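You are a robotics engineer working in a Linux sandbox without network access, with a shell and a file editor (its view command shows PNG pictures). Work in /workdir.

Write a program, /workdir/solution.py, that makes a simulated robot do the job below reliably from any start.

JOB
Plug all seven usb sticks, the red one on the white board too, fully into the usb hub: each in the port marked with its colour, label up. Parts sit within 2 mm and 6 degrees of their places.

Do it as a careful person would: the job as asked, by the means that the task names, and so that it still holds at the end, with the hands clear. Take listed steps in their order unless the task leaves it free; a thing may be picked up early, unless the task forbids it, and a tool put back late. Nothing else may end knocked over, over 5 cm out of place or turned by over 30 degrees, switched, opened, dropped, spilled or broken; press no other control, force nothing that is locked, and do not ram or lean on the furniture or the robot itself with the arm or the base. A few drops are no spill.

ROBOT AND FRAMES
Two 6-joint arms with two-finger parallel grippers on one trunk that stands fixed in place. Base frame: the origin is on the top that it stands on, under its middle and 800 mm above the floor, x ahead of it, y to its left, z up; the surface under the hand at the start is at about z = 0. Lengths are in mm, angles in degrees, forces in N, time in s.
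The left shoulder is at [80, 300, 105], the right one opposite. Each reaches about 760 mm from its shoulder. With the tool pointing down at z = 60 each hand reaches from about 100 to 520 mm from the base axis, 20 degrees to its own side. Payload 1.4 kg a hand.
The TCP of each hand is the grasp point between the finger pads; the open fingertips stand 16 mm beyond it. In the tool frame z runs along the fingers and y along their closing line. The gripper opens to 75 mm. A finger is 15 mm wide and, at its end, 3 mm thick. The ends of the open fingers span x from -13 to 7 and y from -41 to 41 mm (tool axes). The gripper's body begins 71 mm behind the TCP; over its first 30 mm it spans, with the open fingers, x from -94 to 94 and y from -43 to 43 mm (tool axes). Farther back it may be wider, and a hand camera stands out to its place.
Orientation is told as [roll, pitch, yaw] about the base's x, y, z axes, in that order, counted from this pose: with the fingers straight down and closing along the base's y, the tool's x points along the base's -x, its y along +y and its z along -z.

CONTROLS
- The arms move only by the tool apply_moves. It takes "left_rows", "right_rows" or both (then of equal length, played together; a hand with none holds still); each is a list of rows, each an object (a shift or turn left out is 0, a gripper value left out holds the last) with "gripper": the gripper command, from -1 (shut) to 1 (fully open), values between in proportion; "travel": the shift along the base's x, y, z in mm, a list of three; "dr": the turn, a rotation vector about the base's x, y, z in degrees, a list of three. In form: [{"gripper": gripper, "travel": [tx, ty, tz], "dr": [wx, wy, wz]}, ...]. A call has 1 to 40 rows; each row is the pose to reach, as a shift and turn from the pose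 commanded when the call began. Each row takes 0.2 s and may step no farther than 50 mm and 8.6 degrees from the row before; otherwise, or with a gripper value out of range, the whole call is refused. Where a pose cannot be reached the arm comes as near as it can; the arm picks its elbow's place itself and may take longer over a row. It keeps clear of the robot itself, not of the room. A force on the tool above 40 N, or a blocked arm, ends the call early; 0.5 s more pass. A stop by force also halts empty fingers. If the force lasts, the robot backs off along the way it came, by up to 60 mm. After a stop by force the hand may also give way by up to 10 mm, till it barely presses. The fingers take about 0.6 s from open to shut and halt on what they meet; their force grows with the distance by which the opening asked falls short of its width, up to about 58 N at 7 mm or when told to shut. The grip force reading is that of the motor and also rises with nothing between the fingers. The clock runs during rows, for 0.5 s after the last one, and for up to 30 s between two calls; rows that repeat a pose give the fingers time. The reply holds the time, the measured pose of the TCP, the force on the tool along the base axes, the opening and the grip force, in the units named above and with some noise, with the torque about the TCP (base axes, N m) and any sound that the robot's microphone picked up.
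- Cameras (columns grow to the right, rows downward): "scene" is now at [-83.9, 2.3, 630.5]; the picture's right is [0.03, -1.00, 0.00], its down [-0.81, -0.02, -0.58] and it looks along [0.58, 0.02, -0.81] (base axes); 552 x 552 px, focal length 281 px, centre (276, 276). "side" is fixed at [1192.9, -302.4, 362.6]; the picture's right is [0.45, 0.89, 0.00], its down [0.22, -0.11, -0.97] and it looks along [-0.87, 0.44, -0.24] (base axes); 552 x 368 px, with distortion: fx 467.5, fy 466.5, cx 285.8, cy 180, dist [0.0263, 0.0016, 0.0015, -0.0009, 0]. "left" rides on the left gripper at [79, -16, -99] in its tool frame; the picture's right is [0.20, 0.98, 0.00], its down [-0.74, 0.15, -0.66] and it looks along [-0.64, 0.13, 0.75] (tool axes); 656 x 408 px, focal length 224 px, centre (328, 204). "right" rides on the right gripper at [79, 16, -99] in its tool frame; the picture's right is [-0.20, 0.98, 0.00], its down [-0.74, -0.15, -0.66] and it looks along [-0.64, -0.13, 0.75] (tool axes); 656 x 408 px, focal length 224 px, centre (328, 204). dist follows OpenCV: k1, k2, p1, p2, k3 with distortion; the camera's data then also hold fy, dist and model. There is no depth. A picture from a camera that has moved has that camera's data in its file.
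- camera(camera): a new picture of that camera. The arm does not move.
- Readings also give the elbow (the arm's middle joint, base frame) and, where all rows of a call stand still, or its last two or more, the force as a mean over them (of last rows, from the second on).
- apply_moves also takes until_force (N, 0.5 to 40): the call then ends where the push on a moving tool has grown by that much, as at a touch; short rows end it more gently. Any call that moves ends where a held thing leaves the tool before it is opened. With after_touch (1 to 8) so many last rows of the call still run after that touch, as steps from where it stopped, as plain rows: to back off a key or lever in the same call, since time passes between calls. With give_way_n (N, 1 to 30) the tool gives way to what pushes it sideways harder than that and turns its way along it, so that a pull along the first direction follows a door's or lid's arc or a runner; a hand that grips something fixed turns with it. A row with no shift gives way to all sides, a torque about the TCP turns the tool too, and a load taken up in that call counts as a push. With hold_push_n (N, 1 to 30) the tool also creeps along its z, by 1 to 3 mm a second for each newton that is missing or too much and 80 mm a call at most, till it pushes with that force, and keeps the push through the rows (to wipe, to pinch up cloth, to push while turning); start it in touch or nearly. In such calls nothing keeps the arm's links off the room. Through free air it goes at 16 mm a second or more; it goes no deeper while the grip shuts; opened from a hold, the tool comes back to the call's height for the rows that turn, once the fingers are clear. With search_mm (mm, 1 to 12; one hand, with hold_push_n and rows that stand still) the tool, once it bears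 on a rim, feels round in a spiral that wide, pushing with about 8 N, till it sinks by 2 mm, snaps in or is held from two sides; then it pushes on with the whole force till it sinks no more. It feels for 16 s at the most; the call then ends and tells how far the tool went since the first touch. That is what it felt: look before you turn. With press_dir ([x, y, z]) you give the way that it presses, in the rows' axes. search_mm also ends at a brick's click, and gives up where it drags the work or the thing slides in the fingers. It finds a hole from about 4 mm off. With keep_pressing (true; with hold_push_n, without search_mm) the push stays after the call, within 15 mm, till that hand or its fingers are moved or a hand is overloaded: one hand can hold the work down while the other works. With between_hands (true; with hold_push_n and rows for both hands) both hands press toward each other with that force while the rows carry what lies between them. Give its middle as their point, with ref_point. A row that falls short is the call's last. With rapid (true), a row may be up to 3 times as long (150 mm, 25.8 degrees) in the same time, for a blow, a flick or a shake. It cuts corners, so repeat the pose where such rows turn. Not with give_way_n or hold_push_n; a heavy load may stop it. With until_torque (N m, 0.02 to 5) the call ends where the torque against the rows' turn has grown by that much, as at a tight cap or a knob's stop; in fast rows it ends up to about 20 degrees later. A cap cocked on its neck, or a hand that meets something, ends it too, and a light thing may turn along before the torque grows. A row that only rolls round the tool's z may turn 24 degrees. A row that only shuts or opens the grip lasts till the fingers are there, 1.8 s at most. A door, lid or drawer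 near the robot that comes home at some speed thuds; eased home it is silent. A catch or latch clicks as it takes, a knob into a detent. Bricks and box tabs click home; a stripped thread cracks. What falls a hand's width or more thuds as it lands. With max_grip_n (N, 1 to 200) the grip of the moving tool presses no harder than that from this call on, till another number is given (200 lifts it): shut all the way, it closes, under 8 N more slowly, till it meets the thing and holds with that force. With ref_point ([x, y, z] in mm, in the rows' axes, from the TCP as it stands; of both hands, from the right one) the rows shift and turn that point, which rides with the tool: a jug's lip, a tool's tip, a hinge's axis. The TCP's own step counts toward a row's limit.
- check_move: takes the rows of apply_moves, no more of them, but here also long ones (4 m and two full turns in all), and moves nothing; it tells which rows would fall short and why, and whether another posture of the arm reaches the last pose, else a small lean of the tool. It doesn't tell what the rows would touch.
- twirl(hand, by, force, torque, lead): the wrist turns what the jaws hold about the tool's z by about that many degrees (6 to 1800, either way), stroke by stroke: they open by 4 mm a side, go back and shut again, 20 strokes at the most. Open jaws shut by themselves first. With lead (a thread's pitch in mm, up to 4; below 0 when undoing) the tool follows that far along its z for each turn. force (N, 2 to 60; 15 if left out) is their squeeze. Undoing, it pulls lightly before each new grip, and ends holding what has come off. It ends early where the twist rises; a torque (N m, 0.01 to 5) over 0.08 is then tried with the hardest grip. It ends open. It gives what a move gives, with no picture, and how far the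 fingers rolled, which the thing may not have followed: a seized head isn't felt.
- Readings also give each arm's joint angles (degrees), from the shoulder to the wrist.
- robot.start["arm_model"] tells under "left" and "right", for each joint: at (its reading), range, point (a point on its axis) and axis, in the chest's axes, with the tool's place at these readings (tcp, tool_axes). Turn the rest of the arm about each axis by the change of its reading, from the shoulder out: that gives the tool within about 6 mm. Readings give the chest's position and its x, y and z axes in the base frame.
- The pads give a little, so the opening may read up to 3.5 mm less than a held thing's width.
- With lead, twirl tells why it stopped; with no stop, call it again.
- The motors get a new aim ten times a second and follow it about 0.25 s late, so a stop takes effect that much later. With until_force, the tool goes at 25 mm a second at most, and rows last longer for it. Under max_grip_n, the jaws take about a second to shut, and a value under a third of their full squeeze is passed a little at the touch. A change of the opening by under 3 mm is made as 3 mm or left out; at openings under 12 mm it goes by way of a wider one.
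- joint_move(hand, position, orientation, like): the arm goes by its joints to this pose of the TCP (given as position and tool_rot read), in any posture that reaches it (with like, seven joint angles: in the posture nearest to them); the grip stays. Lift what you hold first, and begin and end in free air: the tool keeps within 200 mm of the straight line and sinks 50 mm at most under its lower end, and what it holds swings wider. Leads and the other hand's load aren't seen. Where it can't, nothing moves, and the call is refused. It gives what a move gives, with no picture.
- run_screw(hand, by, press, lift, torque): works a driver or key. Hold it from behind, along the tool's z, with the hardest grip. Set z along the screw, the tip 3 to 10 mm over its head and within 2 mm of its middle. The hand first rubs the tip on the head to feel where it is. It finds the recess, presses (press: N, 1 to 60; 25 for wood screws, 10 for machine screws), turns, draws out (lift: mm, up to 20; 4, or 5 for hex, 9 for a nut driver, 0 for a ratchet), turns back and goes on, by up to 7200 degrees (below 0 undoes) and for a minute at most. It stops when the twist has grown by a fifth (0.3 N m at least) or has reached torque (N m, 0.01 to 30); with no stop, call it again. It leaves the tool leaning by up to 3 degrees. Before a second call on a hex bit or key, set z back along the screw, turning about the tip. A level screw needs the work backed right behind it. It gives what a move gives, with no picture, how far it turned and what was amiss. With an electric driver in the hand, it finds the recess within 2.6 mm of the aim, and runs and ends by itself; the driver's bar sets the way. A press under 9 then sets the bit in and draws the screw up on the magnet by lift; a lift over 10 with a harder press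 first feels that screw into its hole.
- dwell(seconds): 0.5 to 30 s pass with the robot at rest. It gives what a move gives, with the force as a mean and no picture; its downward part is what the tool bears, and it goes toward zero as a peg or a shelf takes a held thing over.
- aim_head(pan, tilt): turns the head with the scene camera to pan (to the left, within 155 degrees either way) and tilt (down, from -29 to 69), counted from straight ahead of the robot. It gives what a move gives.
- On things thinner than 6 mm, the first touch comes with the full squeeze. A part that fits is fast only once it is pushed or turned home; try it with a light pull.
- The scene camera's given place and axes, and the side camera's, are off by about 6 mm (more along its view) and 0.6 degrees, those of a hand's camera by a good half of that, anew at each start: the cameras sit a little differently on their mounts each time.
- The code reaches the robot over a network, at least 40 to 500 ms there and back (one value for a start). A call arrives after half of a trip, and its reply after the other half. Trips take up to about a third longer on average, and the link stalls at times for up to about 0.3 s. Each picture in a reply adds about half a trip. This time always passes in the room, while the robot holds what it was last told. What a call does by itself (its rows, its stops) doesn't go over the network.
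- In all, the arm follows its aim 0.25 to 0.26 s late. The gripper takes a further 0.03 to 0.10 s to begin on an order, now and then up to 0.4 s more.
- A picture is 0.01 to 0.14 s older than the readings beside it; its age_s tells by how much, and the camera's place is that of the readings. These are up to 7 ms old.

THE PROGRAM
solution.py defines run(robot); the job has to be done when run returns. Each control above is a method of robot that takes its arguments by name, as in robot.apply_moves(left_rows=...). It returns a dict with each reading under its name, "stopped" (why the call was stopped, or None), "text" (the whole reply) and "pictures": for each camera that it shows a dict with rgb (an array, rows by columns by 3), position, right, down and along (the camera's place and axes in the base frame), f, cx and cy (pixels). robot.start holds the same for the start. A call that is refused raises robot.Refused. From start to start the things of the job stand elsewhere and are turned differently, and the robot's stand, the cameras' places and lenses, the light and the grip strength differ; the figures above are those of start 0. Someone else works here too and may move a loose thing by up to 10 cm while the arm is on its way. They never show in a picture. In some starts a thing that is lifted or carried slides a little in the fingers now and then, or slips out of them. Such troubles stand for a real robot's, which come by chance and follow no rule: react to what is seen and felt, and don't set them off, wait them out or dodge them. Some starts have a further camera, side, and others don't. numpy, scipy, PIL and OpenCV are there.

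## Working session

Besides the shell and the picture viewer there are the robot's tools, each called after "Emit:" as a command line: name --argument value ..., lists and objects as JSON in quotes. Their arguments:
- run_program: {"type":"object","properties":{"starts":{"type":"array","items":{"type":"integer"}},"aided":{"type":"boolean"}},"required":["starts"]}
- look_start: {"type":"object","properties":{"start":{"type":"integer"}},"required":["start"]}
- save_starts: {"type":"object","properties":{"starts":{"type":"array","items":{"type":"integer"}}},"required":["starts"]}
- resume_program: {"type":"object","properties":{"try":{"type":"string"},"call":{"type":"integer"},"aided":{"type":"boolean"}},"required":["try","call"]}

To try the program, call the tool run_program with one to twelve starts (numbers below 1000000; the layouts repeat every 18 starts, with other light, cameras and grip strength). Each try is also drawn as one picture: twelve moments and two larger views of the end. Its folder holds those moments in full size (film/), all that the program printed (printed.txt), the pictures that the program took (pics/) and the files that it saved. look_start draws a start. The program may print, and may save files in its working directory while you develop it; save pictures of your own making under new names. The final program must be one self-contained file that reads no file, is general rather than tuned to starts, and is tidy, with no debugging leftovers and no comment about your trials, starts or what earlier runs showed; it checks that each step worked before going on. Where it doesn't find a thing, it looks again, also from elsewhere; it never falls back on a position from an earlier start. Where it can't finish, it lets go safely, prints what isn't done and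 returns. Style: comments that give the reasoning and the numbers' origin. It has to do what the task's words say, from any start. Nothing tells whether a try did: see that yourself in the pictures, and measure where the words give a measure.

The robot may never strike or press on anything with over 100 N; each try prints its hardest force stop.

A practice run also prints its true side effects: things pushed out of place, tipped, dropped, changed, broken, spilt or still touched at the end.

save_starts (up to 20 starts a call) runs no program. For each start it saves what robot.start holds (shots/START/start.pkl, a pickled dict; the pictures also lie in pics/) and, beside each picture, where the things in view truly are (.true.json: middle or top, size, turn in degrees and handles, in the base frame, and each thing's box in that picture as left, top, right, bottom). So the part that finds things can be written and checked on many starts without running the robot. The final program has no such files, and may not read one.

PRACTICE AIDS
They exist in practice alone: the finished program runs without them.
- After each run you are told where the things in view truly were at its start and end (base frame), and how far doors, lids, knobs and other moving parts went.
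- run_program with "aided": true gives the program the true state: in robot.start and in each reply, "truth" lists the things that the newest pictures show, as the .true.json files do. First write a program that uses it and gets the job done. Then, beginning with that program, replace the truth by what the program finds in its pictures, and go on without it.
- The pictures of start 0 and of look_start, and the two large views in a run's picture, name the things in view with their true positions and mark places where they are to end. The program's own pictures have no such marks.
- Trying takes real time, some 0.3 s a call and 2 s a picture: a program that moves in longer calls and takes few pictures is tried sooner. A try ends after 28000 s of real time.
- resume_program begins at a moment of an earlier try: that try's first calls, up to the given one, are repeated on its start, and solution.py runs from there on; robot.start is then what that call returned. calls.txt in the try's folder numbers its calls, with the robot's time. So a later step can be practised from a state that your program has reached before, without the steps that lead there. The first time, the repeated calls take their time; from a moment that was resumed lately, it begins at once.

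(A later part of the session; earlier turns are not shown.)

Emit:
run_program --starts '[450,453,457,459,460,464,465]' --aided true

```text
start 450: the program ran to its end; ended at 471 s after 255 calls; force stops 0; side effects: none; picture: runs/036_start450/film.png
truly, at the start (base frame, mm): usb stick middle [679.0, 355.0, 17.0], turned -89.0 degrees; usb stick middle [152.0, -21.0, 4.0], turned 114.0 degrees; usb stick middle [270.0, -193.0, 4.0], turned -62.0 degrees; usb stick middle [402.0, -118.0, 4.0], turned -106.0 degrees; usb stick middle [378.0, 230.0, 4.0], turned -72.0 degrees; usb stick middle [476.0, -218.0, 4.0], turned -71.0 degrees; usb stick middle [169.0, -187.0, 4.0], turned 125.0 degrees; crimp pin middle [404.0, 294.0, 3.0], turned -59.0 degrees; bench scale middle [425.0, -400.0, 9.0], turned -90.0 degrees; camera target plate middle [533.0, 275.0, 14.0], turned -91.0 degrees; bench scale tare button middle [339.0, -455.0, 19.0], slid to -0.0 (shut 0.0, open 2.0); copier power key middle [590.0, -366.0, 46.0], slid to -0.0 (shut 0.0, open 2.0); dowel pin middle [416.0, 91.0, 29.0], turned -90.0 degrees; dowel pin middle [364.0, 91.0, 29.0], turned -90.0 degrees; red test lead middle [395.0, 494.0, 3.0]; copier copy key middle [590.0, -410.0, 46.0], slid to -0.0 (shut 0.0, open 2.0)
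truly, at the end (base frame, mm): usb stick middle [243.0, 268.0, 23.0], turned -180.0 degrees; usb stick middle [152.0, -21.0, 4.0], turned 114.0 degrees; usb stick middle [270.0, -193.0, 4.0], turned -62.0 degrees; usb stick middle [402.0, -118.0, 4.0], turned -106.0 degrees; usb stick middle [378.0, 230.0, 4.0], turned -72.0 degrees; usb stick middle [476.0, -218.0, 4.0], turned -71.0 degrees; usb stick middle [169.0, -187.0, 4.0], turned 125.0 degrees; bench scale tare button middle [339.0, -455.0, 19.0], slid to -0.0 (shut 0.0, open 2.0); bench scale middle [425.0, -400.0, 9.0], turned -90.0 degrees; red test lead middle [395.0, 494.0, 3.0]; crimp pin middle [404.0, 294.0, 3.0], turned -59.0 degrees; steel parts dish middle [390.0, -590.0, 21.0], turned -90.0 degrees; copier copy key middle [590.0, -410.0, 46.0], slid to -0.0 (shut 0.0, open 2.0); copier power key middle [590.0, -366.0, 46.0], slid to -0.0 (shut 0.0, open 2.0); copier check key middle [590.0, -450.0, 46.0], slid to -0.0 (shut 0.0, open 2.0); camera target plate middle [534.0, 275.0, 14.0], turned -91.0 degrees
truly, parts that move: bench scale tare button slides from 0 (shut) to 2 (open) mm: -0 at the start, -0 to -0 on the way, -0 at the end; copier power key slides from 0 (shut) to 2 (open) mm: -0 at the start, -0 to -0 on the way, -0 at the end; copier copy key slides from 0 (shut) to 2 (open) mm: -0 at the start, -0 to -0 on the way, -0 at the end; copier erase key slides from 0 (shut) to 2 (open) mm: -0 at the start, -0 to -0 on the way, -0 at the end; copier check key slides from 0 (shut) to 2 (open) mm: -0 at the start, -0 to -0 on the way, -0 at the end; pendant reverse key slides from 0 (shut) to 2 (open) mm: -0 at the start, -0 to -0 on the way, -0 at the end; pendant minus key slides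 from 0 (shut) to 2 (open) mm: -0 at the start, -0 to -0 on the way, -0 at the end; pendant stop key slides from 0 (shut) to 2 (open) mm: -0 at the start, -0 to -0 on the way, -0 at the end
78 pushed out 22 to 648 [[706.0, 357.0, 17.0]]
Not plugged in: white, green, orange, black, yellow, blue
{'re': 12.4}
real 1050 cpu 210 sim 471 loud -4

start 453: the program ran to its end; ended at 430 s after 254 calls; force stops 0; side effects: none; picture: runs/036_start453/film.png
truly, at the start (base frame, mm): usb stick middle [668.0, 342.0, 17.0], turned -96.0 degrees; usb stick middle [316.0, -120.0, 4.0], turned -136.0 degrees; usb stick middle [455.0, -117.0, 4.0], turned -48.0 degrees; usb stick middle [386.0, -219.0, 4.0], turned 21.0 degrees; usb stick middle [461.0, -26.0, 4.0], turned -71.0 degrees; usb stick middle [176.0, -145.0, 4.0], turned -39.0 degrees; usb stick middle [449.0, -251.0, 4.0], turned 74.0 degrees; crimp pin middle [404.0, 294.0, 3.0], turned -59.0 degrees; bench scale middle [425.0, -400.0, 9.0], turned -90.0 degrees; camera target plate middle [514.0, 281.0, 14.0], turned -98.0 degrees; bench scale tare button middle [339.0, -455.0, 19.0], slid to -0.0 (shut 0.0, open 2.0); copier power key middle [590.0, -366.0, 46.0], slid to -0.0 (shut 0.0, open 2.0); dowel pin middle [416.0, 91.0, 29.0], turned -90.0 degrees; dowel pin middle [364.0, 91.0, 29.0], turned -90.0 degrees; red test lead middle [395.0, 494.0, 3.0]; pin stand middle [390.0, 65.0, 9.0], turned -90.0 degrees
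truly, at the end (base frame, mm): usb stick middle [243.0, 268.0, 23.0], turned -179.0 degrees; usb stick middle [316.0, -120.0, 4.0], turned -136.0 degrees; usb stick middle [455.0, -117.0, 4.0], turned -48.0 degrees; usb stick middle [386.0, -219.0, 4.0], turned 21.0 degrees; usb stick middle [461.0, -26.0, 4.0], turned -71.0 degrees; usb stick middle [176.0, -145.0, 4.0], turned -39.0 degrees; usb stick middle [449.0, -251.0, 4.0], turned 74.0 degrees; bench scale tare button middle [339.0, -455.0, 19.0], slid to -0.0 (shut 0.0, open 2.0); bench scale middle [425.0, -400.0, 9.0], turned -90.0 degrees; red test lead middle [395.0, 494.0, 3.0]; crimp pin middle [404.0, 294.0, 3.0], turned -59.0 degrees; steel parts dish middle [390.0, -590.0, 21.0], turned -90.0 degrees; copier copy key middle [590.0, -410.0, 46.0], slid to -0.0 (shut 0.0, open 2.0); copier power key middle [590.0, -366.0, 46.0], slid to -0.0 (shut 0.0, open 2.0); copier check key middle [590.0, -450.0, 46.0], slid to -0.0 (shut 0.0, open 2.0); camera target plate middle [514.0, 281.0, 14.0], turned -98.0 degrees
truly, parts that move: bench scale tare button slides from 0 (shut) to 2 (open) mm: -0 at the start, -0 to -0 on the way, -0 at the end; copier power key slides from 0 (shut) to 2 (open) mm: -0 at the start, -0 to -0 on the way, -0 at the end; copier erase key slides from 0 (shut) to 2 (open) mm: -0 at the start, -0 to -0 on the way, -0 at the end; copier copy key slides from 0 (shut) to 2 (open) mm: -0 at the start, -0 to -0 on the way, -0 at the end; copier check key slides from 0 (shut) to 2 (open) mm: -0 at the start, -0 to -0 on the way, -0 at the end; pendant reverse key slides from 0 (shut) to 2 (open) mm: -0 at the start, -0 to -0 on the way, -0 at the end; pendant stop key slides from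 0 (shut) to 2 (open) mm: -0 at the start, -0 to -0 on the way, -0 at the end; pendant minus key slides from 0 (shut) to 2 (open) mm: -0 at the start, -0 to -0 on the way, -0 at the end
77 pushed out 85 to 709 [[712.0, 348.0, 17.0]]
Not plugged in: white, green, orange, black, yellow, blue
{'re': 11.9}
real 1037 cpu 206 sim 430 loud -4

start 457: the program ran to its end; ended at 465 s after 232 calls; force stops 0; side effects: none; picture: runs/036_start457/film.png
truly, at the start (base frame, mm): usb stick middle [657.0, 352.0, 17.0], turned -88.0 degrees; usb stick middle [429.0, -154.0, 4.0], turned 151.0 degrees; usb stick middle [436.0, -249.0, 4.0], turned -97.0 degrees; usb stick middle [140.0, -51.0, 4.0], turned 167.0 degrees; usb stick middle [282.0, -271.0, 4.0], turned -78.0 degrees; usb stick middle [404.0, -35.0, 4.0], turned -20.0 degrees; usb stick middle [378.0, 167.0, 4.0], turned -105.0 degrees; crimp pin middle [404.0, 294.0, 3.0], turned -59.0 degrees; bench scale middle [425.0, -400.0, 9.0], turned -90.0 degrees; camera target plate middle [512.0, 271.0, 14.0], turned -90.0 degrees; bench scale tare button middle [339.0, -455.0, 19.0], slid to -0.0 (shut 0.0, open 2.0); copier power key middle [590.0, -366.0, 46.0], slid to -0.0 (shut 0.0, open 2.0); dowel pin middle [416.0, 91.0, 29.0], turned -90.0 degrees; dowel pin middle [364.0, 91.0, 29.0], turned -90.0 degrees; red test lead middle [395.0, 494.0, 3.0]; copier copy key middle [590.0, -410.0, 46.0], slid to -0.0 (shut 0.0, open 2.0)
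truly, at the end (base frame, mm): usb stick middle [243.0, 268.0, 23.0], turned -180.0 degrees; usb stick middle [429.0, -154.0, 4.0], turned 151.0 degrees; usb stick middle [436.0, -249.0, 4.0], turned -97.0 degrees; usb stick middle [140.0, -51.0, 4.0], turned 167.0 degrees; usb stick middle [282.0, -271.0, 4.0], turned -78.0 degrees; usb stick middle [404.0, -35.0, 4.0], turned -20.0 degrees; usb stick middle [378.0, 167.0, 4.0], turned -105.0 degrees; bench scale tare button middle [339.0, -455.0, 19.0], slid to -0.0 (shut 0.0, open 2.0); bench scale middle [425.0, -400.0, 9.0], turned -90.0 degrees; red test lead middle [395.0, 494.0, 3.0]; crimp pin middle [404.0, 294.0, 3.0], turned -59.0 degrees; steel parts dish middle [390.0, -590.0, 21.0], turned -90.0 degrees; camera target plate middle [512.0, 271.0, 14.0], turned -90.0 degrees; copier copy key middle [590.0, -410.0, 46.0], slid to -0.0 (shut 0.0, open 2.0); copier check key middle [590.0, -450.0, 46.0], slid to -0.0 (shut 0.0, open 2.0); copier power key middle [590.0, -366.0, 46.0], slid to -0.0 (shut 0.0, open 2.0)
truly, parts that move: bench scale tare button slides from 0 (shut) to 2 (open) mm: -0 at the start, -0 to -0 on the way, -0 at the end; copier power key slides from 0 (shut) to 2 (open) mm: -0 at the start, -0 to -0 on the way, -0 at the end; copier copy key slides from 0 (shut) to 2 (open) mm: -0 at the start, -0 to -0 on the way, -0 at the end; copier check key slides from 0 (shut) to 2 (open) mm: -0 at the start, -0 to -0 on the way, -0 at the end; copier erase key slides from 0 (shut) to 2 (open) mm: -0 at the start, -0 to -0 on the way, -0 at the end; pendant reverse key slides from 0 (shut) to 2 (open) mm: -0 at the start, -0 to -0 on the way, -0 at the end; pendant stop key slides from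 0 (shut) to 2 (open) mm: -0 at the start, -0 to -0 on the way, -0 at the end; pendant minus key slides from 0 (shut) to 2 (open) mm: -0 at the start, -0 to -0 on the way, -0 at the end
77 pushed out 68 to 669 [[692.0, 355.0, 17.0]]
Not plugged in: white, green, orange, black, yellow, blue
{'re': 12.1}
real 1015 cpu 197 sim 465 loud -4

start 459: the program ran to its end; ended at 501 s after 252 calls; force stops 0; side effects: none; picture: runs/036_start459/film.png
truly, at the start (base frame, mm): usb stick middle [671.0, 261.0, 17.0], turned -92.0 degrees; usb stick middle [374.0, -325.0, 4.0], turned -139.0 degrees; usb stick middle [475.0, -131.0, 4.0], turned -93.0 degrees; usb stick middle [154.0, -137.0, 4.0], turned -42.0 degrees; usb stick middle [347.0, -150.0, 4.0], turned -113.0 degrees; usb stick middle [405.0, -203.0, 4.0], turned 105.0 degrees; usb stick middle [166.0, -224.0, 4.0], turned 47.0 degrees; crimp pin middle [404.0, 194.0, 3.0], turned -59.0 degrees; red test lead middle [395.0, 394.0, 3.0]; camera target plate middle [522.0, 190.0, 14.0], turned -94.0 degrees; bench scale middle [425.0, -500.0, 9.0], turned -90.0 degrees; dowel pin middle [416.0, -61.0, 29.0], turned -90.0 degrees; dowel pin middle [364.0, -61.0, 29.0], turned -90.0 degrees; pin stand middle [390.0, -35.0, 9.0], turned -90.0 degrees; bench scale tare button middle [339.0, -555.0, 19.0], slid to -0.0 (shut 0.0, open 2.0); white plastic board middle [666.0, 318.0, 6.0], turned -93.0 degrees
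truly, at the end (base frame, mm): usb stick middle [243.0, 168.0, 23.0], turned -179.0 degrees; usb stick middle [374.0, -325.0, 4.0], turned -139.0 degrees; usb stick middle [475.0, -131.0, 4.0], turned -93.0 degrees; usb stick middle [154.0, -137.0, 4.0], turned -42.0 degrees; usb stick middle [347.0, -150.0, 4.0], turned -113.0 degrees; usb stick middle [405.0, -203.0, 4.0], turned 105.0 degrees; usb stick middle [166.0, -224.0, 4.0], turned 47.0 degrees; red test lead middle [395.0, 394.0, 3.0]; bench scale middle [425.0, -500.0, 9.0], turned -90.0 degrees; bench scale tare button middle [339.0, -555.0, 19.0], slid to -0.0 (shut 0.0, open 2.0); crimp pin middle [465.0, 596.0, 3.0], turned 68.0 degrees; crimp pin middle [404.0, 194.0, 3.0], turned -59.0 degrees; copier copy key middle [590.0, -510.0, 46.0], slid to -0.0 (shut 0.0, open 2.0); copier check key middle [590.0, -550.0, 46.0], slid to -0.0 (shut 0.0, open 2.0); camera target plate middle [522.0, 190.0, 14.0], turned -94.0 degrees; steel parts dish middle [390.0, -690.0, 21.0], turned -90.0 degrees
truly, parts that move: bench scale tare button slides from 0 (shut) to 2 (open) mm: -0 at the start, -0 to -0 on the way, -0 at the end; copier copy key slides from 0 (shut) to 2 (open) mm: -0 at the start, -0 to -0 on the way, -0 at the end; copier power key slides from 0 (shut) to 2 (open) mm: -0 at the start, -0 to -0 on the way, -0 at the end; copier check key slides from 0 (shut) to 2 (open) mm: -0 at the start, -0 to -0 on the way, -0 at the end; copier erase key slides from 0 (shut) to 2 (open) mm: -0 at the start, -0 to -0 on the way, -0 at the end; pendant reverse key slides from 0 (shut) to 2 (open) mm: -0 at the start, -0 to -0 on the way, -0 at the end; pendant minus key slides from 0 (shut) to 2 (open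) mm: -0 at the start, -0 to -0 on the way, -0 at the end; pendant stop key slides from 0 (shut) to 2 (open) mm: -0 at the start, -0 to -0 on the way, -0 at the end
75 pushed out 74 to 683 [[711.0, 260.0, 17.0]]
Not plugged in: white, green, orange, black, yellow, blue
{'re': 11.6}
real 1060 cpu 208 sim 501 loud -4

start 460: the program ran to its end; ended at 399 s after 225 calls; force stops 0; side effects: none; picture: runs/036_start460/film.png
truly, at the start (base frame, mm): usb stick middle [684.0, 312.0, 17.0], turned -88.0 degrees; usb stick middle [192.0, -146.0, 4.0], turned 175.0 degrees; usb stick middle [454.0, -291.0, 4.0], turned 15.0 degrees; usb stick middle [394.0, 185.0, 4.0], turned 138.0 degrees; usb stick middle [473.0, -217.0, 4.0], turned -130.0 degrees; usb stick middle [403.0, -159.0, 4.0], turned 38.0 degrees; usb stick middle [492.0, -99.0, 4.0], turned 130.0 degrees; crimp pin middle [404.0, 244.0, 3.0], turned -59.0 degrees; camera target plate middle [539.0, 230.0, 14.0], turned -90.0 degrees; red test lead middle [395.0, 444.0, 3.0]; bench scale middle [425.0, -450.0, 9.0], turned -90.0 degrees; bench scale tare button middle [339.0, -505.0, 19.0], slid to -0.0 (shut 0.0, open 2.0); dowel pin middle [416.0, 41.0, 29.0], turned -90.0 degrees; dowel pin middle [364.0, 41.0, 29.0], turned -90.0 degrees; pin stand middle [390.0, 15.0, 9.0], turned -90.0 degrees; dowel pin middle [416.0, -11.0, 29.0], turned -90.0 degrees
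truly, at the end (base frame, mm): usb stick middle [243.0, 218.0, 23.0], turned -180.0 degrees; usb stick middle [192.0, -146.0, 4.0], turned 175.0 degrees; usb stick middle [454.0, -291.0, 4.0], turned 15.0 degrees; usb stick middle [394.0, 185.0, 4.0], turned 138.0 degrees; usb stick middle [473.0, -217.0, 4.0], turned -130.0 degrees; usb stick middle [403.0, -159.0, 4.0], turned 38.0 degrees; usb stick middle [492.0, -99.0, 4.0], turned 130.0 degrees; red test lead middle [395.0, 444.0, 3.0]; bench scale middle [425.0, -450.0, 9.0], turned -90.0 degrees; bench scale tare button middle [339.0, -505.0, 19.0], slid to -0.0 (shut 0.0, open 2.0); crimp pin middle [404.0, 244.0, 3.0], turned -59.0 degrees; copier power key middle [590.0, -416.0, 46.0], slid to -0.0 (shut 0.0, open 2.0); steel parts dish middle [390.0, -640.0, 21.0], turned -90.0 degrees; copier check key middle [590.0, -500.0, 46.0], slid to -0.0 (shut 0.0, open 2.0); camera target plate middle [539.0, 230.0, 14.0], turned -90.0 degrees; copier erase key middle [590.0, -540.0, 46.0], slid to -0.0 (shut 0.0, open 2.0)
truly, parts that move: bench scale tare button slides from 0 (shut) to 2 (open) mm: -0 at the start, -0 to -0 on the way, -0 at the end; copier power key slides from 0 (shut) to 2 (open) mm: -0 at the start, -0 to -0 on the way, -0 at the end; copier copy key slides from 0 (shut) to 2 (open) mm: -0 at the start, -0 to -0 on the way, -0 at the end; pendant reverse key slides from 0 (shut) to 2 (open) mm: -0 at the start, -0 to -0 on the way, -0 at the end; pendant minus key slides from 0 (shut) to 2 (open) mm: -0 at the start, -0 to -0 on the way, -0 at the end; pendant stop key slides from 0 (shut) to 2 (open) mm: -0 at the start, -0 to -0 on the way, -0 at the end; pendant run key slides from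 0 (shut) to 2 (open) mm: -0 at the start, -0 to -0 on the way, -0 at the end; pendant power key slides from 0 (shut) to 2 (open) mm: -0 at the start, -0 to -0 on the way, -0 at the end
76 pushed out 97 to 713 [[708.0, 312.0, 17.0]]
Not plugged in: white, green, orange, black, yellow, blue
{'re': 11.7}
real 957 cpu 193 sim 399 loud -4

start 464: the program ran to its end; ended at 442 s after 266 calls; force stops 0; side effects: none; picture: runs/036_start464/film.png
truly, at the start (base frame, mm): usb stick middle [647.0, 389.0, 17.0], turned -91.0 degrees; usb stick middle [181.0, -177.0, 4.0], turned 43.0 degrees; usb stick middle [433.0, -155.0, 4.0], turned -98.0 degrees; usb stick middle [171.0, -86.0, 4.0], turned 70.0 degrees; usb stick middle [386.0, 258.0, 4.0], turned 25.0 degrees; usb stick middle [430.0, -12.0, 4.0], turned -19.0 degrees; usb stick middle [322.0, -92.0, 4.0], turned -123.0 degrees; bench scale middle [375.0, -350.0, 9.0], turned -90.0 degrees; crimp pin middle [354.0, 344.0, 3.0], turned -59.0 degrees; camera target plate middle [498.0, 316.0, 14.0], turned -93.0 degrees; copier power key middle [540.0, -316.0, 46.0], slid to -0.0 (shut 0.0, open 2.0); copier copy key middle [540.0, -360.0, 46.0], slid to -0.0 (shut 0.0, open 2.0); dowel pin middle [366.0, 141.0, 29.0], turned -90.0 degrees; bench scale tare button middle [289.0, -405.0, 19.0], slid to -0.0 (shut 0.0, open 2.0); copier check key middle [540.0, -400.0, 46.0], slid to -0.0 (shut 0.0, open 2.0); dowel pin middle [314.0, 141.0, 29.0], turned -90.0 degrees
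truly, at the end (base frame, mm): usb stick middle [193.0, 318.0, 23.0], turned 180.0 degrees; usb stick middle [181.0, -177.0, 4.0], turned 43.0 degrees; usb stick middle [433.0, -155.0, 4.0], turned -98.0 degrees; usb stick middle [171.0, -86.0, 4.0], turned 70.0 degrees; usb stick middle [386.0, 258.0, 4.0], turned 25.0 degrees; usb stick middle [430.0, -12.0, 4.0], turned -19.0 degrees; usb stick middle [322.0, -92.0, 4.0], turned -123.0 degrees; bench scale middle [375.0, -350.0, 9.0], turned -90.0 degrees; crimp pin middle [354.0, 344.0, 3.0], turned -59.0 degrees; bench scale tare button middle [289.0, -405.0, 19.0], slid to -0.0 (shut 0.0, open 2.0); red test lead middle [345.0, 544.0, 3.0]; copier check key middle [540.0, -400.0, 46.0], slid to -0.0 (shut 0.0, open 2.0); copier erase key middle [540.0, -440.0, 46.0], slid to -0.0 (shut 0.0, open 2.0); copier copy key middle [540.0, -360.0, 46.0], slid to -0.0 (shut 0.0, open 2.0); steel parts dish middle [340.0, -540.0, 21.0], turned -90.0 degrees; copier power key middle [540.0, -316.0, 46.0], slid to -0.0 (shut 0.0, open 2.0)
truly, parts that move: copier power key slides from 0 (shut) to 2 (open) mm: -0 at the start, -0 to -0 on the way, -0 at the end; copier copy key slides from 0 (shut) to 2 (open) mm: -0 at the start, -0 to -0 on the way, -0 at the end; bench scale tare button slides from 0 (shut) to 2 (open) mm: -0 at the start, -0 to -0 on the way, -0 at the end; copier check key slides from 0 (shut) to 2 (open) mm: -0 at the start, -0 to -0 on the way, -0 at the end; copier erase key slides from 0 (shut) to 2 (open) mm: -0 at the start, -0 to -0 on the way, -0 at the end; pendant reverse key slides from 0 (shut) to 2 (open) mm: -0 at the start, -0 to -0 on the way, -0 at the end; pendant stop key slides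 from 0 (shut) to 2 (open) mm: -0 at the start, -0 to -0 on the way, -0 at the end; pendant minus key slides from 0 (shut) to 2 (open) mm: -0 at the start, -0 to -0 on the way, -0 at the end
78 pushed out 118 to 714 [[673.0, 394.0, 17.0]]
Not plugged in: white, green, orange, black, yellow, blue
{'re': 12.4}
real 1045 cpu 211 sim 442 loud -4

start 465: the program ran to its end; ended at 439 s after 255 calls; force stops 0; side effects: none; picture: runs/036_start465/film.png
truly, at the start (base frame, mm): usb stick middle [649.0, 385.0, 17.0], turned -93.0 degrees; usb stick middle [351.0, -196.0, 4.0], turned -89.0 degrees; usb stick middle [120.0, 28.0, 4.0], turned 91.0 degrees; usb stick middle [417.0, -30.0, 4.0], turned 178.0 degrees; usb stick middle [176.0, -165.0, 4.0], turned -55.0 degrees; usb stick middle [478.0, -50.0, 4.0], turned 82.0 degrees; usb stick middle [412.0, -174.0, 4.0], turned -177.0 degrees; crimp pin middle [404.0, 294.0, 3.0], turned -59.0 degrees; camera target plate middle [497.0, 318.0, 14.0], turned -95.0 degrees; bench scale middle [425.0, -400.0, 9.0], turned -90.0 degrees; bench scale tare button middle [339.0, -455.0, 19.0], slid to -0.0 (shut 0.0, open 2.0); copier power key middle [590.0, -366.0, 46.0], slid to -0.0 (shut 0.0, open 2.0); dowel pin middle [416.0, 91.0, 29.0], turned -90.0 degrees; dowel pin middle [364.0, 91.0, 29.0], turned -90.0 degrees; red test lead middle [395.0, 494.0, 3.0]; copier copy key middle [590.0, -410.0, 46.0], slid to -0.0 (shut 0.0, open 2.0)
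truly, at the end (base frame, mm): usb stick middle [243.0, 268.0, 23.0], turned -180.0 degrees; usb stick middle [351.0, -196.0, 4.0], turned -89.0 degrees; usb stick middle [120.0, 28.0, 4.0], turned 91.0 degrees; usb stick middle [417.0, -30.0, 4.0], turned 178.0 degrees; usb stick middle [176.0, -165.0, 4.0], turned -55.0 degrees; usb stick middle [478.0, -50.0, 4.0], turned 82.0 degrees; usb stick middle [412.0, -174.0, 4.0], turned -177.0 degrees; bench scale tare button middle [339.0, -455.0, 19.0], slid to -0.0 (shut 0.0, open 2.0); bench scale middle [425.0, -400.0, 9.0], turned -90.0 degrees; crimp pin middle [404.0, 294.0, 3.0], turned -59.0 degrees; red test lead middle [395.0, 494.0, 3.0]; camera target plate middle [498.0, 318.0, 14.0], turned -95.0 degrees; steel parts dish middle [390.0, -590.0, 21.0], turned -90.0 degrees; copier copy key middle [590.0, -410.0, 46.0], slid to -0.0 (shut 0.0, open 2.0); copier check key middle [590.0, -450.0, 46.0], slid to -0.0 (shut 0.0, open 2.0); copier power key middle [590.0, -366.0, 46.0], slid to -0.0 (shut 0.0, open 2.0)
truly, parts that move: bench scale tare button slides from 0 (shut) to 2 (open) mm: -0 at the start, -0 to -0 on the way, -0 at the end; copier power key slides from 0 (shut) to 2 (open) mm: -0 at the start, -0 to -0 on the way, -0 at the end; copier copy key slides from 0 (shut) to 2 (open) mm: -0 at the start, -0 to -0 on the way, -0 at the end; copier check key slides from 0 (shut) to 2 (open) mm: -0 at the start, -0 to -0 on the way, -0 at the end; copier erase key slides from 0 (shut) to 2 (open) mm: -0 at the start, -0 to -0 on the way, -0 at the end; pendant reverse key slides from 0 (shut) to 2 (open) mm: -0 at the start, -0 to -0 on the way, -0 at the end; pendant stop key slides from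 0 (shut) to 2 (open) mm: -0 at the start, -0 to -0 on the way, -0 at the end; pendant minus key slides from 0 (shut) to 2 (open) mm: -0 at the start, -0 to -0 on the way, -0 at the end
76 pushed out 82 to 665 [[726.0, 399.0, 17.0]]
Not plugged in: white, green, orange, black, yellow, blue
{'re': 11.9}
real 1018 cpu 205 sim 438 loud -4
```

```bash
cd /workdir; for s in 450 453 457 459 460 464 465; do echo "== $s"; sed -n '/pushed out/,$p' runs/036_start$s/notes.txt | grep -E "drag|blocked|!!|red (left|right)|ground|spot|inspect|grasp" | cut -c1-170; done
```

```text
== 450
  81   313   spot red 0.87 [712. 355.  10.] 84 ((-0.0), (0.34), 'red', 0.85)
  81   313   drag left ('poke', -20, 195, 45, 0) [-60.   1.   0.] [-15.  15.  45.]
  84   327   spot red 0.85 [711. 358.   9.] 90 ((-0.0), (0.32), 'red', 0.84)
  84   327 red left ('poke', -20, 195, 45, 0) to aside
  88   340   ground 5 1.1 z 9.9 [-1.3 -0.9  1.1]
  96   362   spot red 0.92 [649. 354.   9.] 99 ((-0.0), (0.32), 'red', 0.83)
  96   362 red left (-90, -36, 0) to 12
 100   375   inspect red 0.78 ((0.38), ([ 2. ,  0.6, -0.5,  1.4, -0.8,  0.8]))
 101   379   ground 5 0.9 z 11.3 [0.8 0.6 1.7]
 106   386   grasp [-1.  -0.  -0.7 -0.2 -0.3 -0.2] 55.6 [-0.3 -0.4  0.6]
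 116   412   inspect red 0.7 ((0.5), ([-0.2, -2.3, -0.4, -0.1, -0. , -1.9]))
 116   412 red left (0, 6, 0) to red
 118   416   inspect red 0.74 ((0.55), ([ 0.2,  0.7,  0. , -0. ,  0.6,  0.5]))
 122   425   grasp [ 0.9 -0.6 -0.1  0.1 -0.2  0. ] 18.5 [-0.4 -0.2  1. ]
== 453
  80   287   spot red 0.89 [723. 335.   6.] 96 ((-0.0), (0.35), 'red', 0.83)
  80   287   drag left ('poke', -20, 180, 45, 0) [-60.  -6.   0.] [-30.  -0.  30.]
  83   300   spot red 0.92 [728. 333.   4.] 96 ((-0.0), (0.35), 'red', 0.88)
  83   300 red left ('poke', -20, 180, 45, 0) to aside
  87   311   ground 5 0.5 z 2.8 [-3.1  0.   0.4]
  96   331   spot red 0.91 [673. 333.   2.] 96 ((-0.0), (0.34), 'red', 0.82)
  96   331 red left (-90, -36, 0) to 13
 100   342   inspect red 0.78 ((0.36), ([-0.2,  0.1,  0.2,  0.7, -0.7,  0.6]))
 101   345   ground 5 -1.0 z 4.9 [-1.7  0.  -0.8]
 106   352   grasp [-0.7 -1.9  0.2 -0.  -0.1  0.3] 55.7 [5.4 1.  1.2]
 117   379   inspect red 0.8 ((0.46), ([-0.3,  0.1, -0.3,  0.3,  0.6,  0.5]))
 117   379 red left (0, 6, 0) to red
 119   382   inspect red 0.76 ((0.55), ([-0.4, -0.1, -0.6,  0.7,  1. ,  0. ]))
 123   390   grasp [ 0.1 -0.4 -0.6  0.2 -0.1  0.1] 18.5 [-0.1 -0.4 -0.7]
== 457
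  80   334   spot red 0.85 [690. 365.   8.] 90 ((-0.0), (0.29), 'red', 0.83)
  83   346   spot red 0.89 [693. 363.   5.] 90 ((-0.0), (0.36), 'red', 0.79)
  83   346 red left (-90, -42, 0) to 11
  87   356   inspect red 0.69 ((0.43), ([-0.4,  0. , -0.3,  1.1, -0.2,  0.2]))
  88   360   ground 5 -0.7 z 5.3 [-7.6  0.5  0. ]
  93   370   grasp [-0.1  1.7  0.  -0.2 -0.1 -0.1] 56.0 [-0.4 -0.6  0.3]
 105   404   inspect red 0.77 ((0.48), ([-0.6,  2.2, -0.1, -0.1, -0.2, -1.4]))
 105   404 red left (0, -8, 0) to red
 107   408   inspect red 0.75 ((0.52), ([-0.2,  0.8, -0.1,  0.3, -0.5,  0.7]))
 111   417   grasp [-0.7 -0.5 -0.9  0.  -0.2  0.1] 18.6 [ 1.  -0.4  1. ]
== 459
  78   327   spot red 0.87 [709. 269.   4.] 84 ((-0.0), (0.34), 'red', 0.84)
  78   327   drag left ('poke', -20, 345, -45, 0) [-60.   4.   0.] [-12.  18.  48.]
  81   341   spot red 0.89 [706. 267.   3.] 84 ((-0.0), (0.34), 'red', 0.76)
  81   341 red left ('poke', -20, 345, -45, 0) to aside
  83   350   ground 5 0.7 z 0.8 [1.9 0.  0.2]
  92   373   spot red 0.86 [714. 268.   1.] 81 ((-0.0), (0.28), 'red', 0.83)
  95   386   spot red 0.88 [707. 268.   2.] 84 ((-0.0), (0.34), 'red', 0.79)
  95   386 red left (-90, -42, 0) to 48
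  99   396   inspect red 0.68 ((0.43), ([-1.7,  0.1, -0.5,  0.4, -1.3,  0.8]))
 100   401   ground 5 -1.4 z 0.1 [-4.3  0.5  0.1]
 105   410   grasp [ 0.4 -0.4 -0.9 -0.3 -0.7  0.2] 55.6 [ 2.4 -0.2  0.8]
 115   439   inspect red 0.77 ((0.49), ([ 0.1,  2.8,  0.7,  0.3,  1. , -0.4]))
 115   439 red left (0, -8, 0) to red
 118   445   inspect red 0.8 ((0.59), ([-0.3, -0.4, -0.5,  0.6,  0.5, -0.1]))
 122   455   grasp [ 0.   0.4  0.6 -0.   0.  -0.1] 18.5 [ 0.  -0.3  0.1]
== 460
  79   292   spot red 0.89 [699. 328.   5.] 90 ((-0.0), (0.29), 'red', 0.83)
  82   302   spot red 0.89 [696. 326.   3.] 90 ((-0.0), (0.33), 'red', 0.78)
  82   302 red left (-90, -42, 0) to 24
  84   306   inspect red 0.67 ((0.39), ([ 0.7,  0.1, -0.1,  0.7, -0.6, -0.2]))
  85   310   ground 5 -1.3 z 0.6 [-5.7  0.1 -0.9]
  90   318   grasp [-1.6 -0.3  0.9 -0.1 -0.4  0.2] 55.8 [-2.2 -0.4 -0.7]
 101   346   inspect red 0.78 ((0.43), ([-0.6,  2. , -0.3,  0.2,  0.5,  0.5]))
 101   346 red left (0, -8, 0) to red
 103   349   inspect red 0.79 ((0.49), ([-0.1,  0. , -0.2,  0.1,  0.5,  0.2]))
 107   358   grasp [ 0.  -0.9  1.   0.  -0.2  0.3] 18.5 [0.  0.  0.1]
== 464
  81   311   spot red 0.91 [676. 385.   5.] 90 ((-0.0), (0.32), 'red', 0.75)
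  84   321   spot red 0.91 [676. 383.   5.] 90 ((-0.0), (0.35), 'red', 0.79)
  84   321 red left (-90, -42, 0) to 122
  88   329   inspect red 0.72 ((0.42), ([ 1.5,  0.6, -0.6,  0.5, -0.6,  1.1]))
  89   333   ground 5 0.3 z 5.0 [6.6 0.8 1.2]
  94   340   grasp [-0.4 -0.3  0.2 -0.1 -0.1  0.2] 55.8 [-0.3  0.5 -0.4]
 105   371   inspect red 0.8 ((0.47), ([-1.1, -2.8,  0.2,  0.1,  0.1, -0.8]))
 105   371 red left (0, 3, -33.5, -1) to red
 109   378   inspect red 0.8 ((0.53), ([-0.8, -0.2, -0.4,  0. , -0.1,  0.7]))
 115   388   grasp [-1.1  0.6  0.4  0.  -0.2 -0. ] 19.8 [-0.6  0.   0.5]
== 465
  79   287   spot red 0.84 [704. 435.   8.] 99 ((-0.0), (0.27), 'red', 0.85)
  79   287   drag left ('poke', -20, 180, 45, 0) [-59. -12.   0.] [-24.   6.  36.]
  82   299   spot red 0.9 [706. 436.   6.] 99 ((-0.0), (0.36), 'red', 0.84)
  82   299 red left ('poke', -20, 180, 45, 0) to aside
  86   310   ground 5 0.2 z 4.8 [0.3 0.4 0.8]
  95   331   spot red 0.92 [645. 425.   5.] 99 ((-0.0), (0.35), 'red', 0.79)
  95   331 red left (-90, -36, 0) to 0
  98   339   inspect red 0.73 ((0.37), ([ 1.4,  0.8, -0.6,  0.8, -1.1,  1.3]))
  99   343   ground 5 -0.7 z 7.1 [-0.3 -0.3  1. ]
 104   350   grasp [-0.4  0.9 -1.3  0.1 -0.2  0.1] 55.8 [-0.2 -0.8  0.2]
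 117   381   inspect red 0.78 ((0.5), ([-0.3,  0.9, -0.3,  0.5,  0.5,  0.5]))
 117   381 red left (0, -8, 0) to red
 121   388   inspect red 0.81 ((0.56), ([-0.1,  0.3, -0.3,  0.5,  0.7,  0.1]))
 125   396   grasp [ 0.3  0.4  0.5  0.  -0.1 -0.1] 18.5 [-0.4 -0.1  0.8]
```

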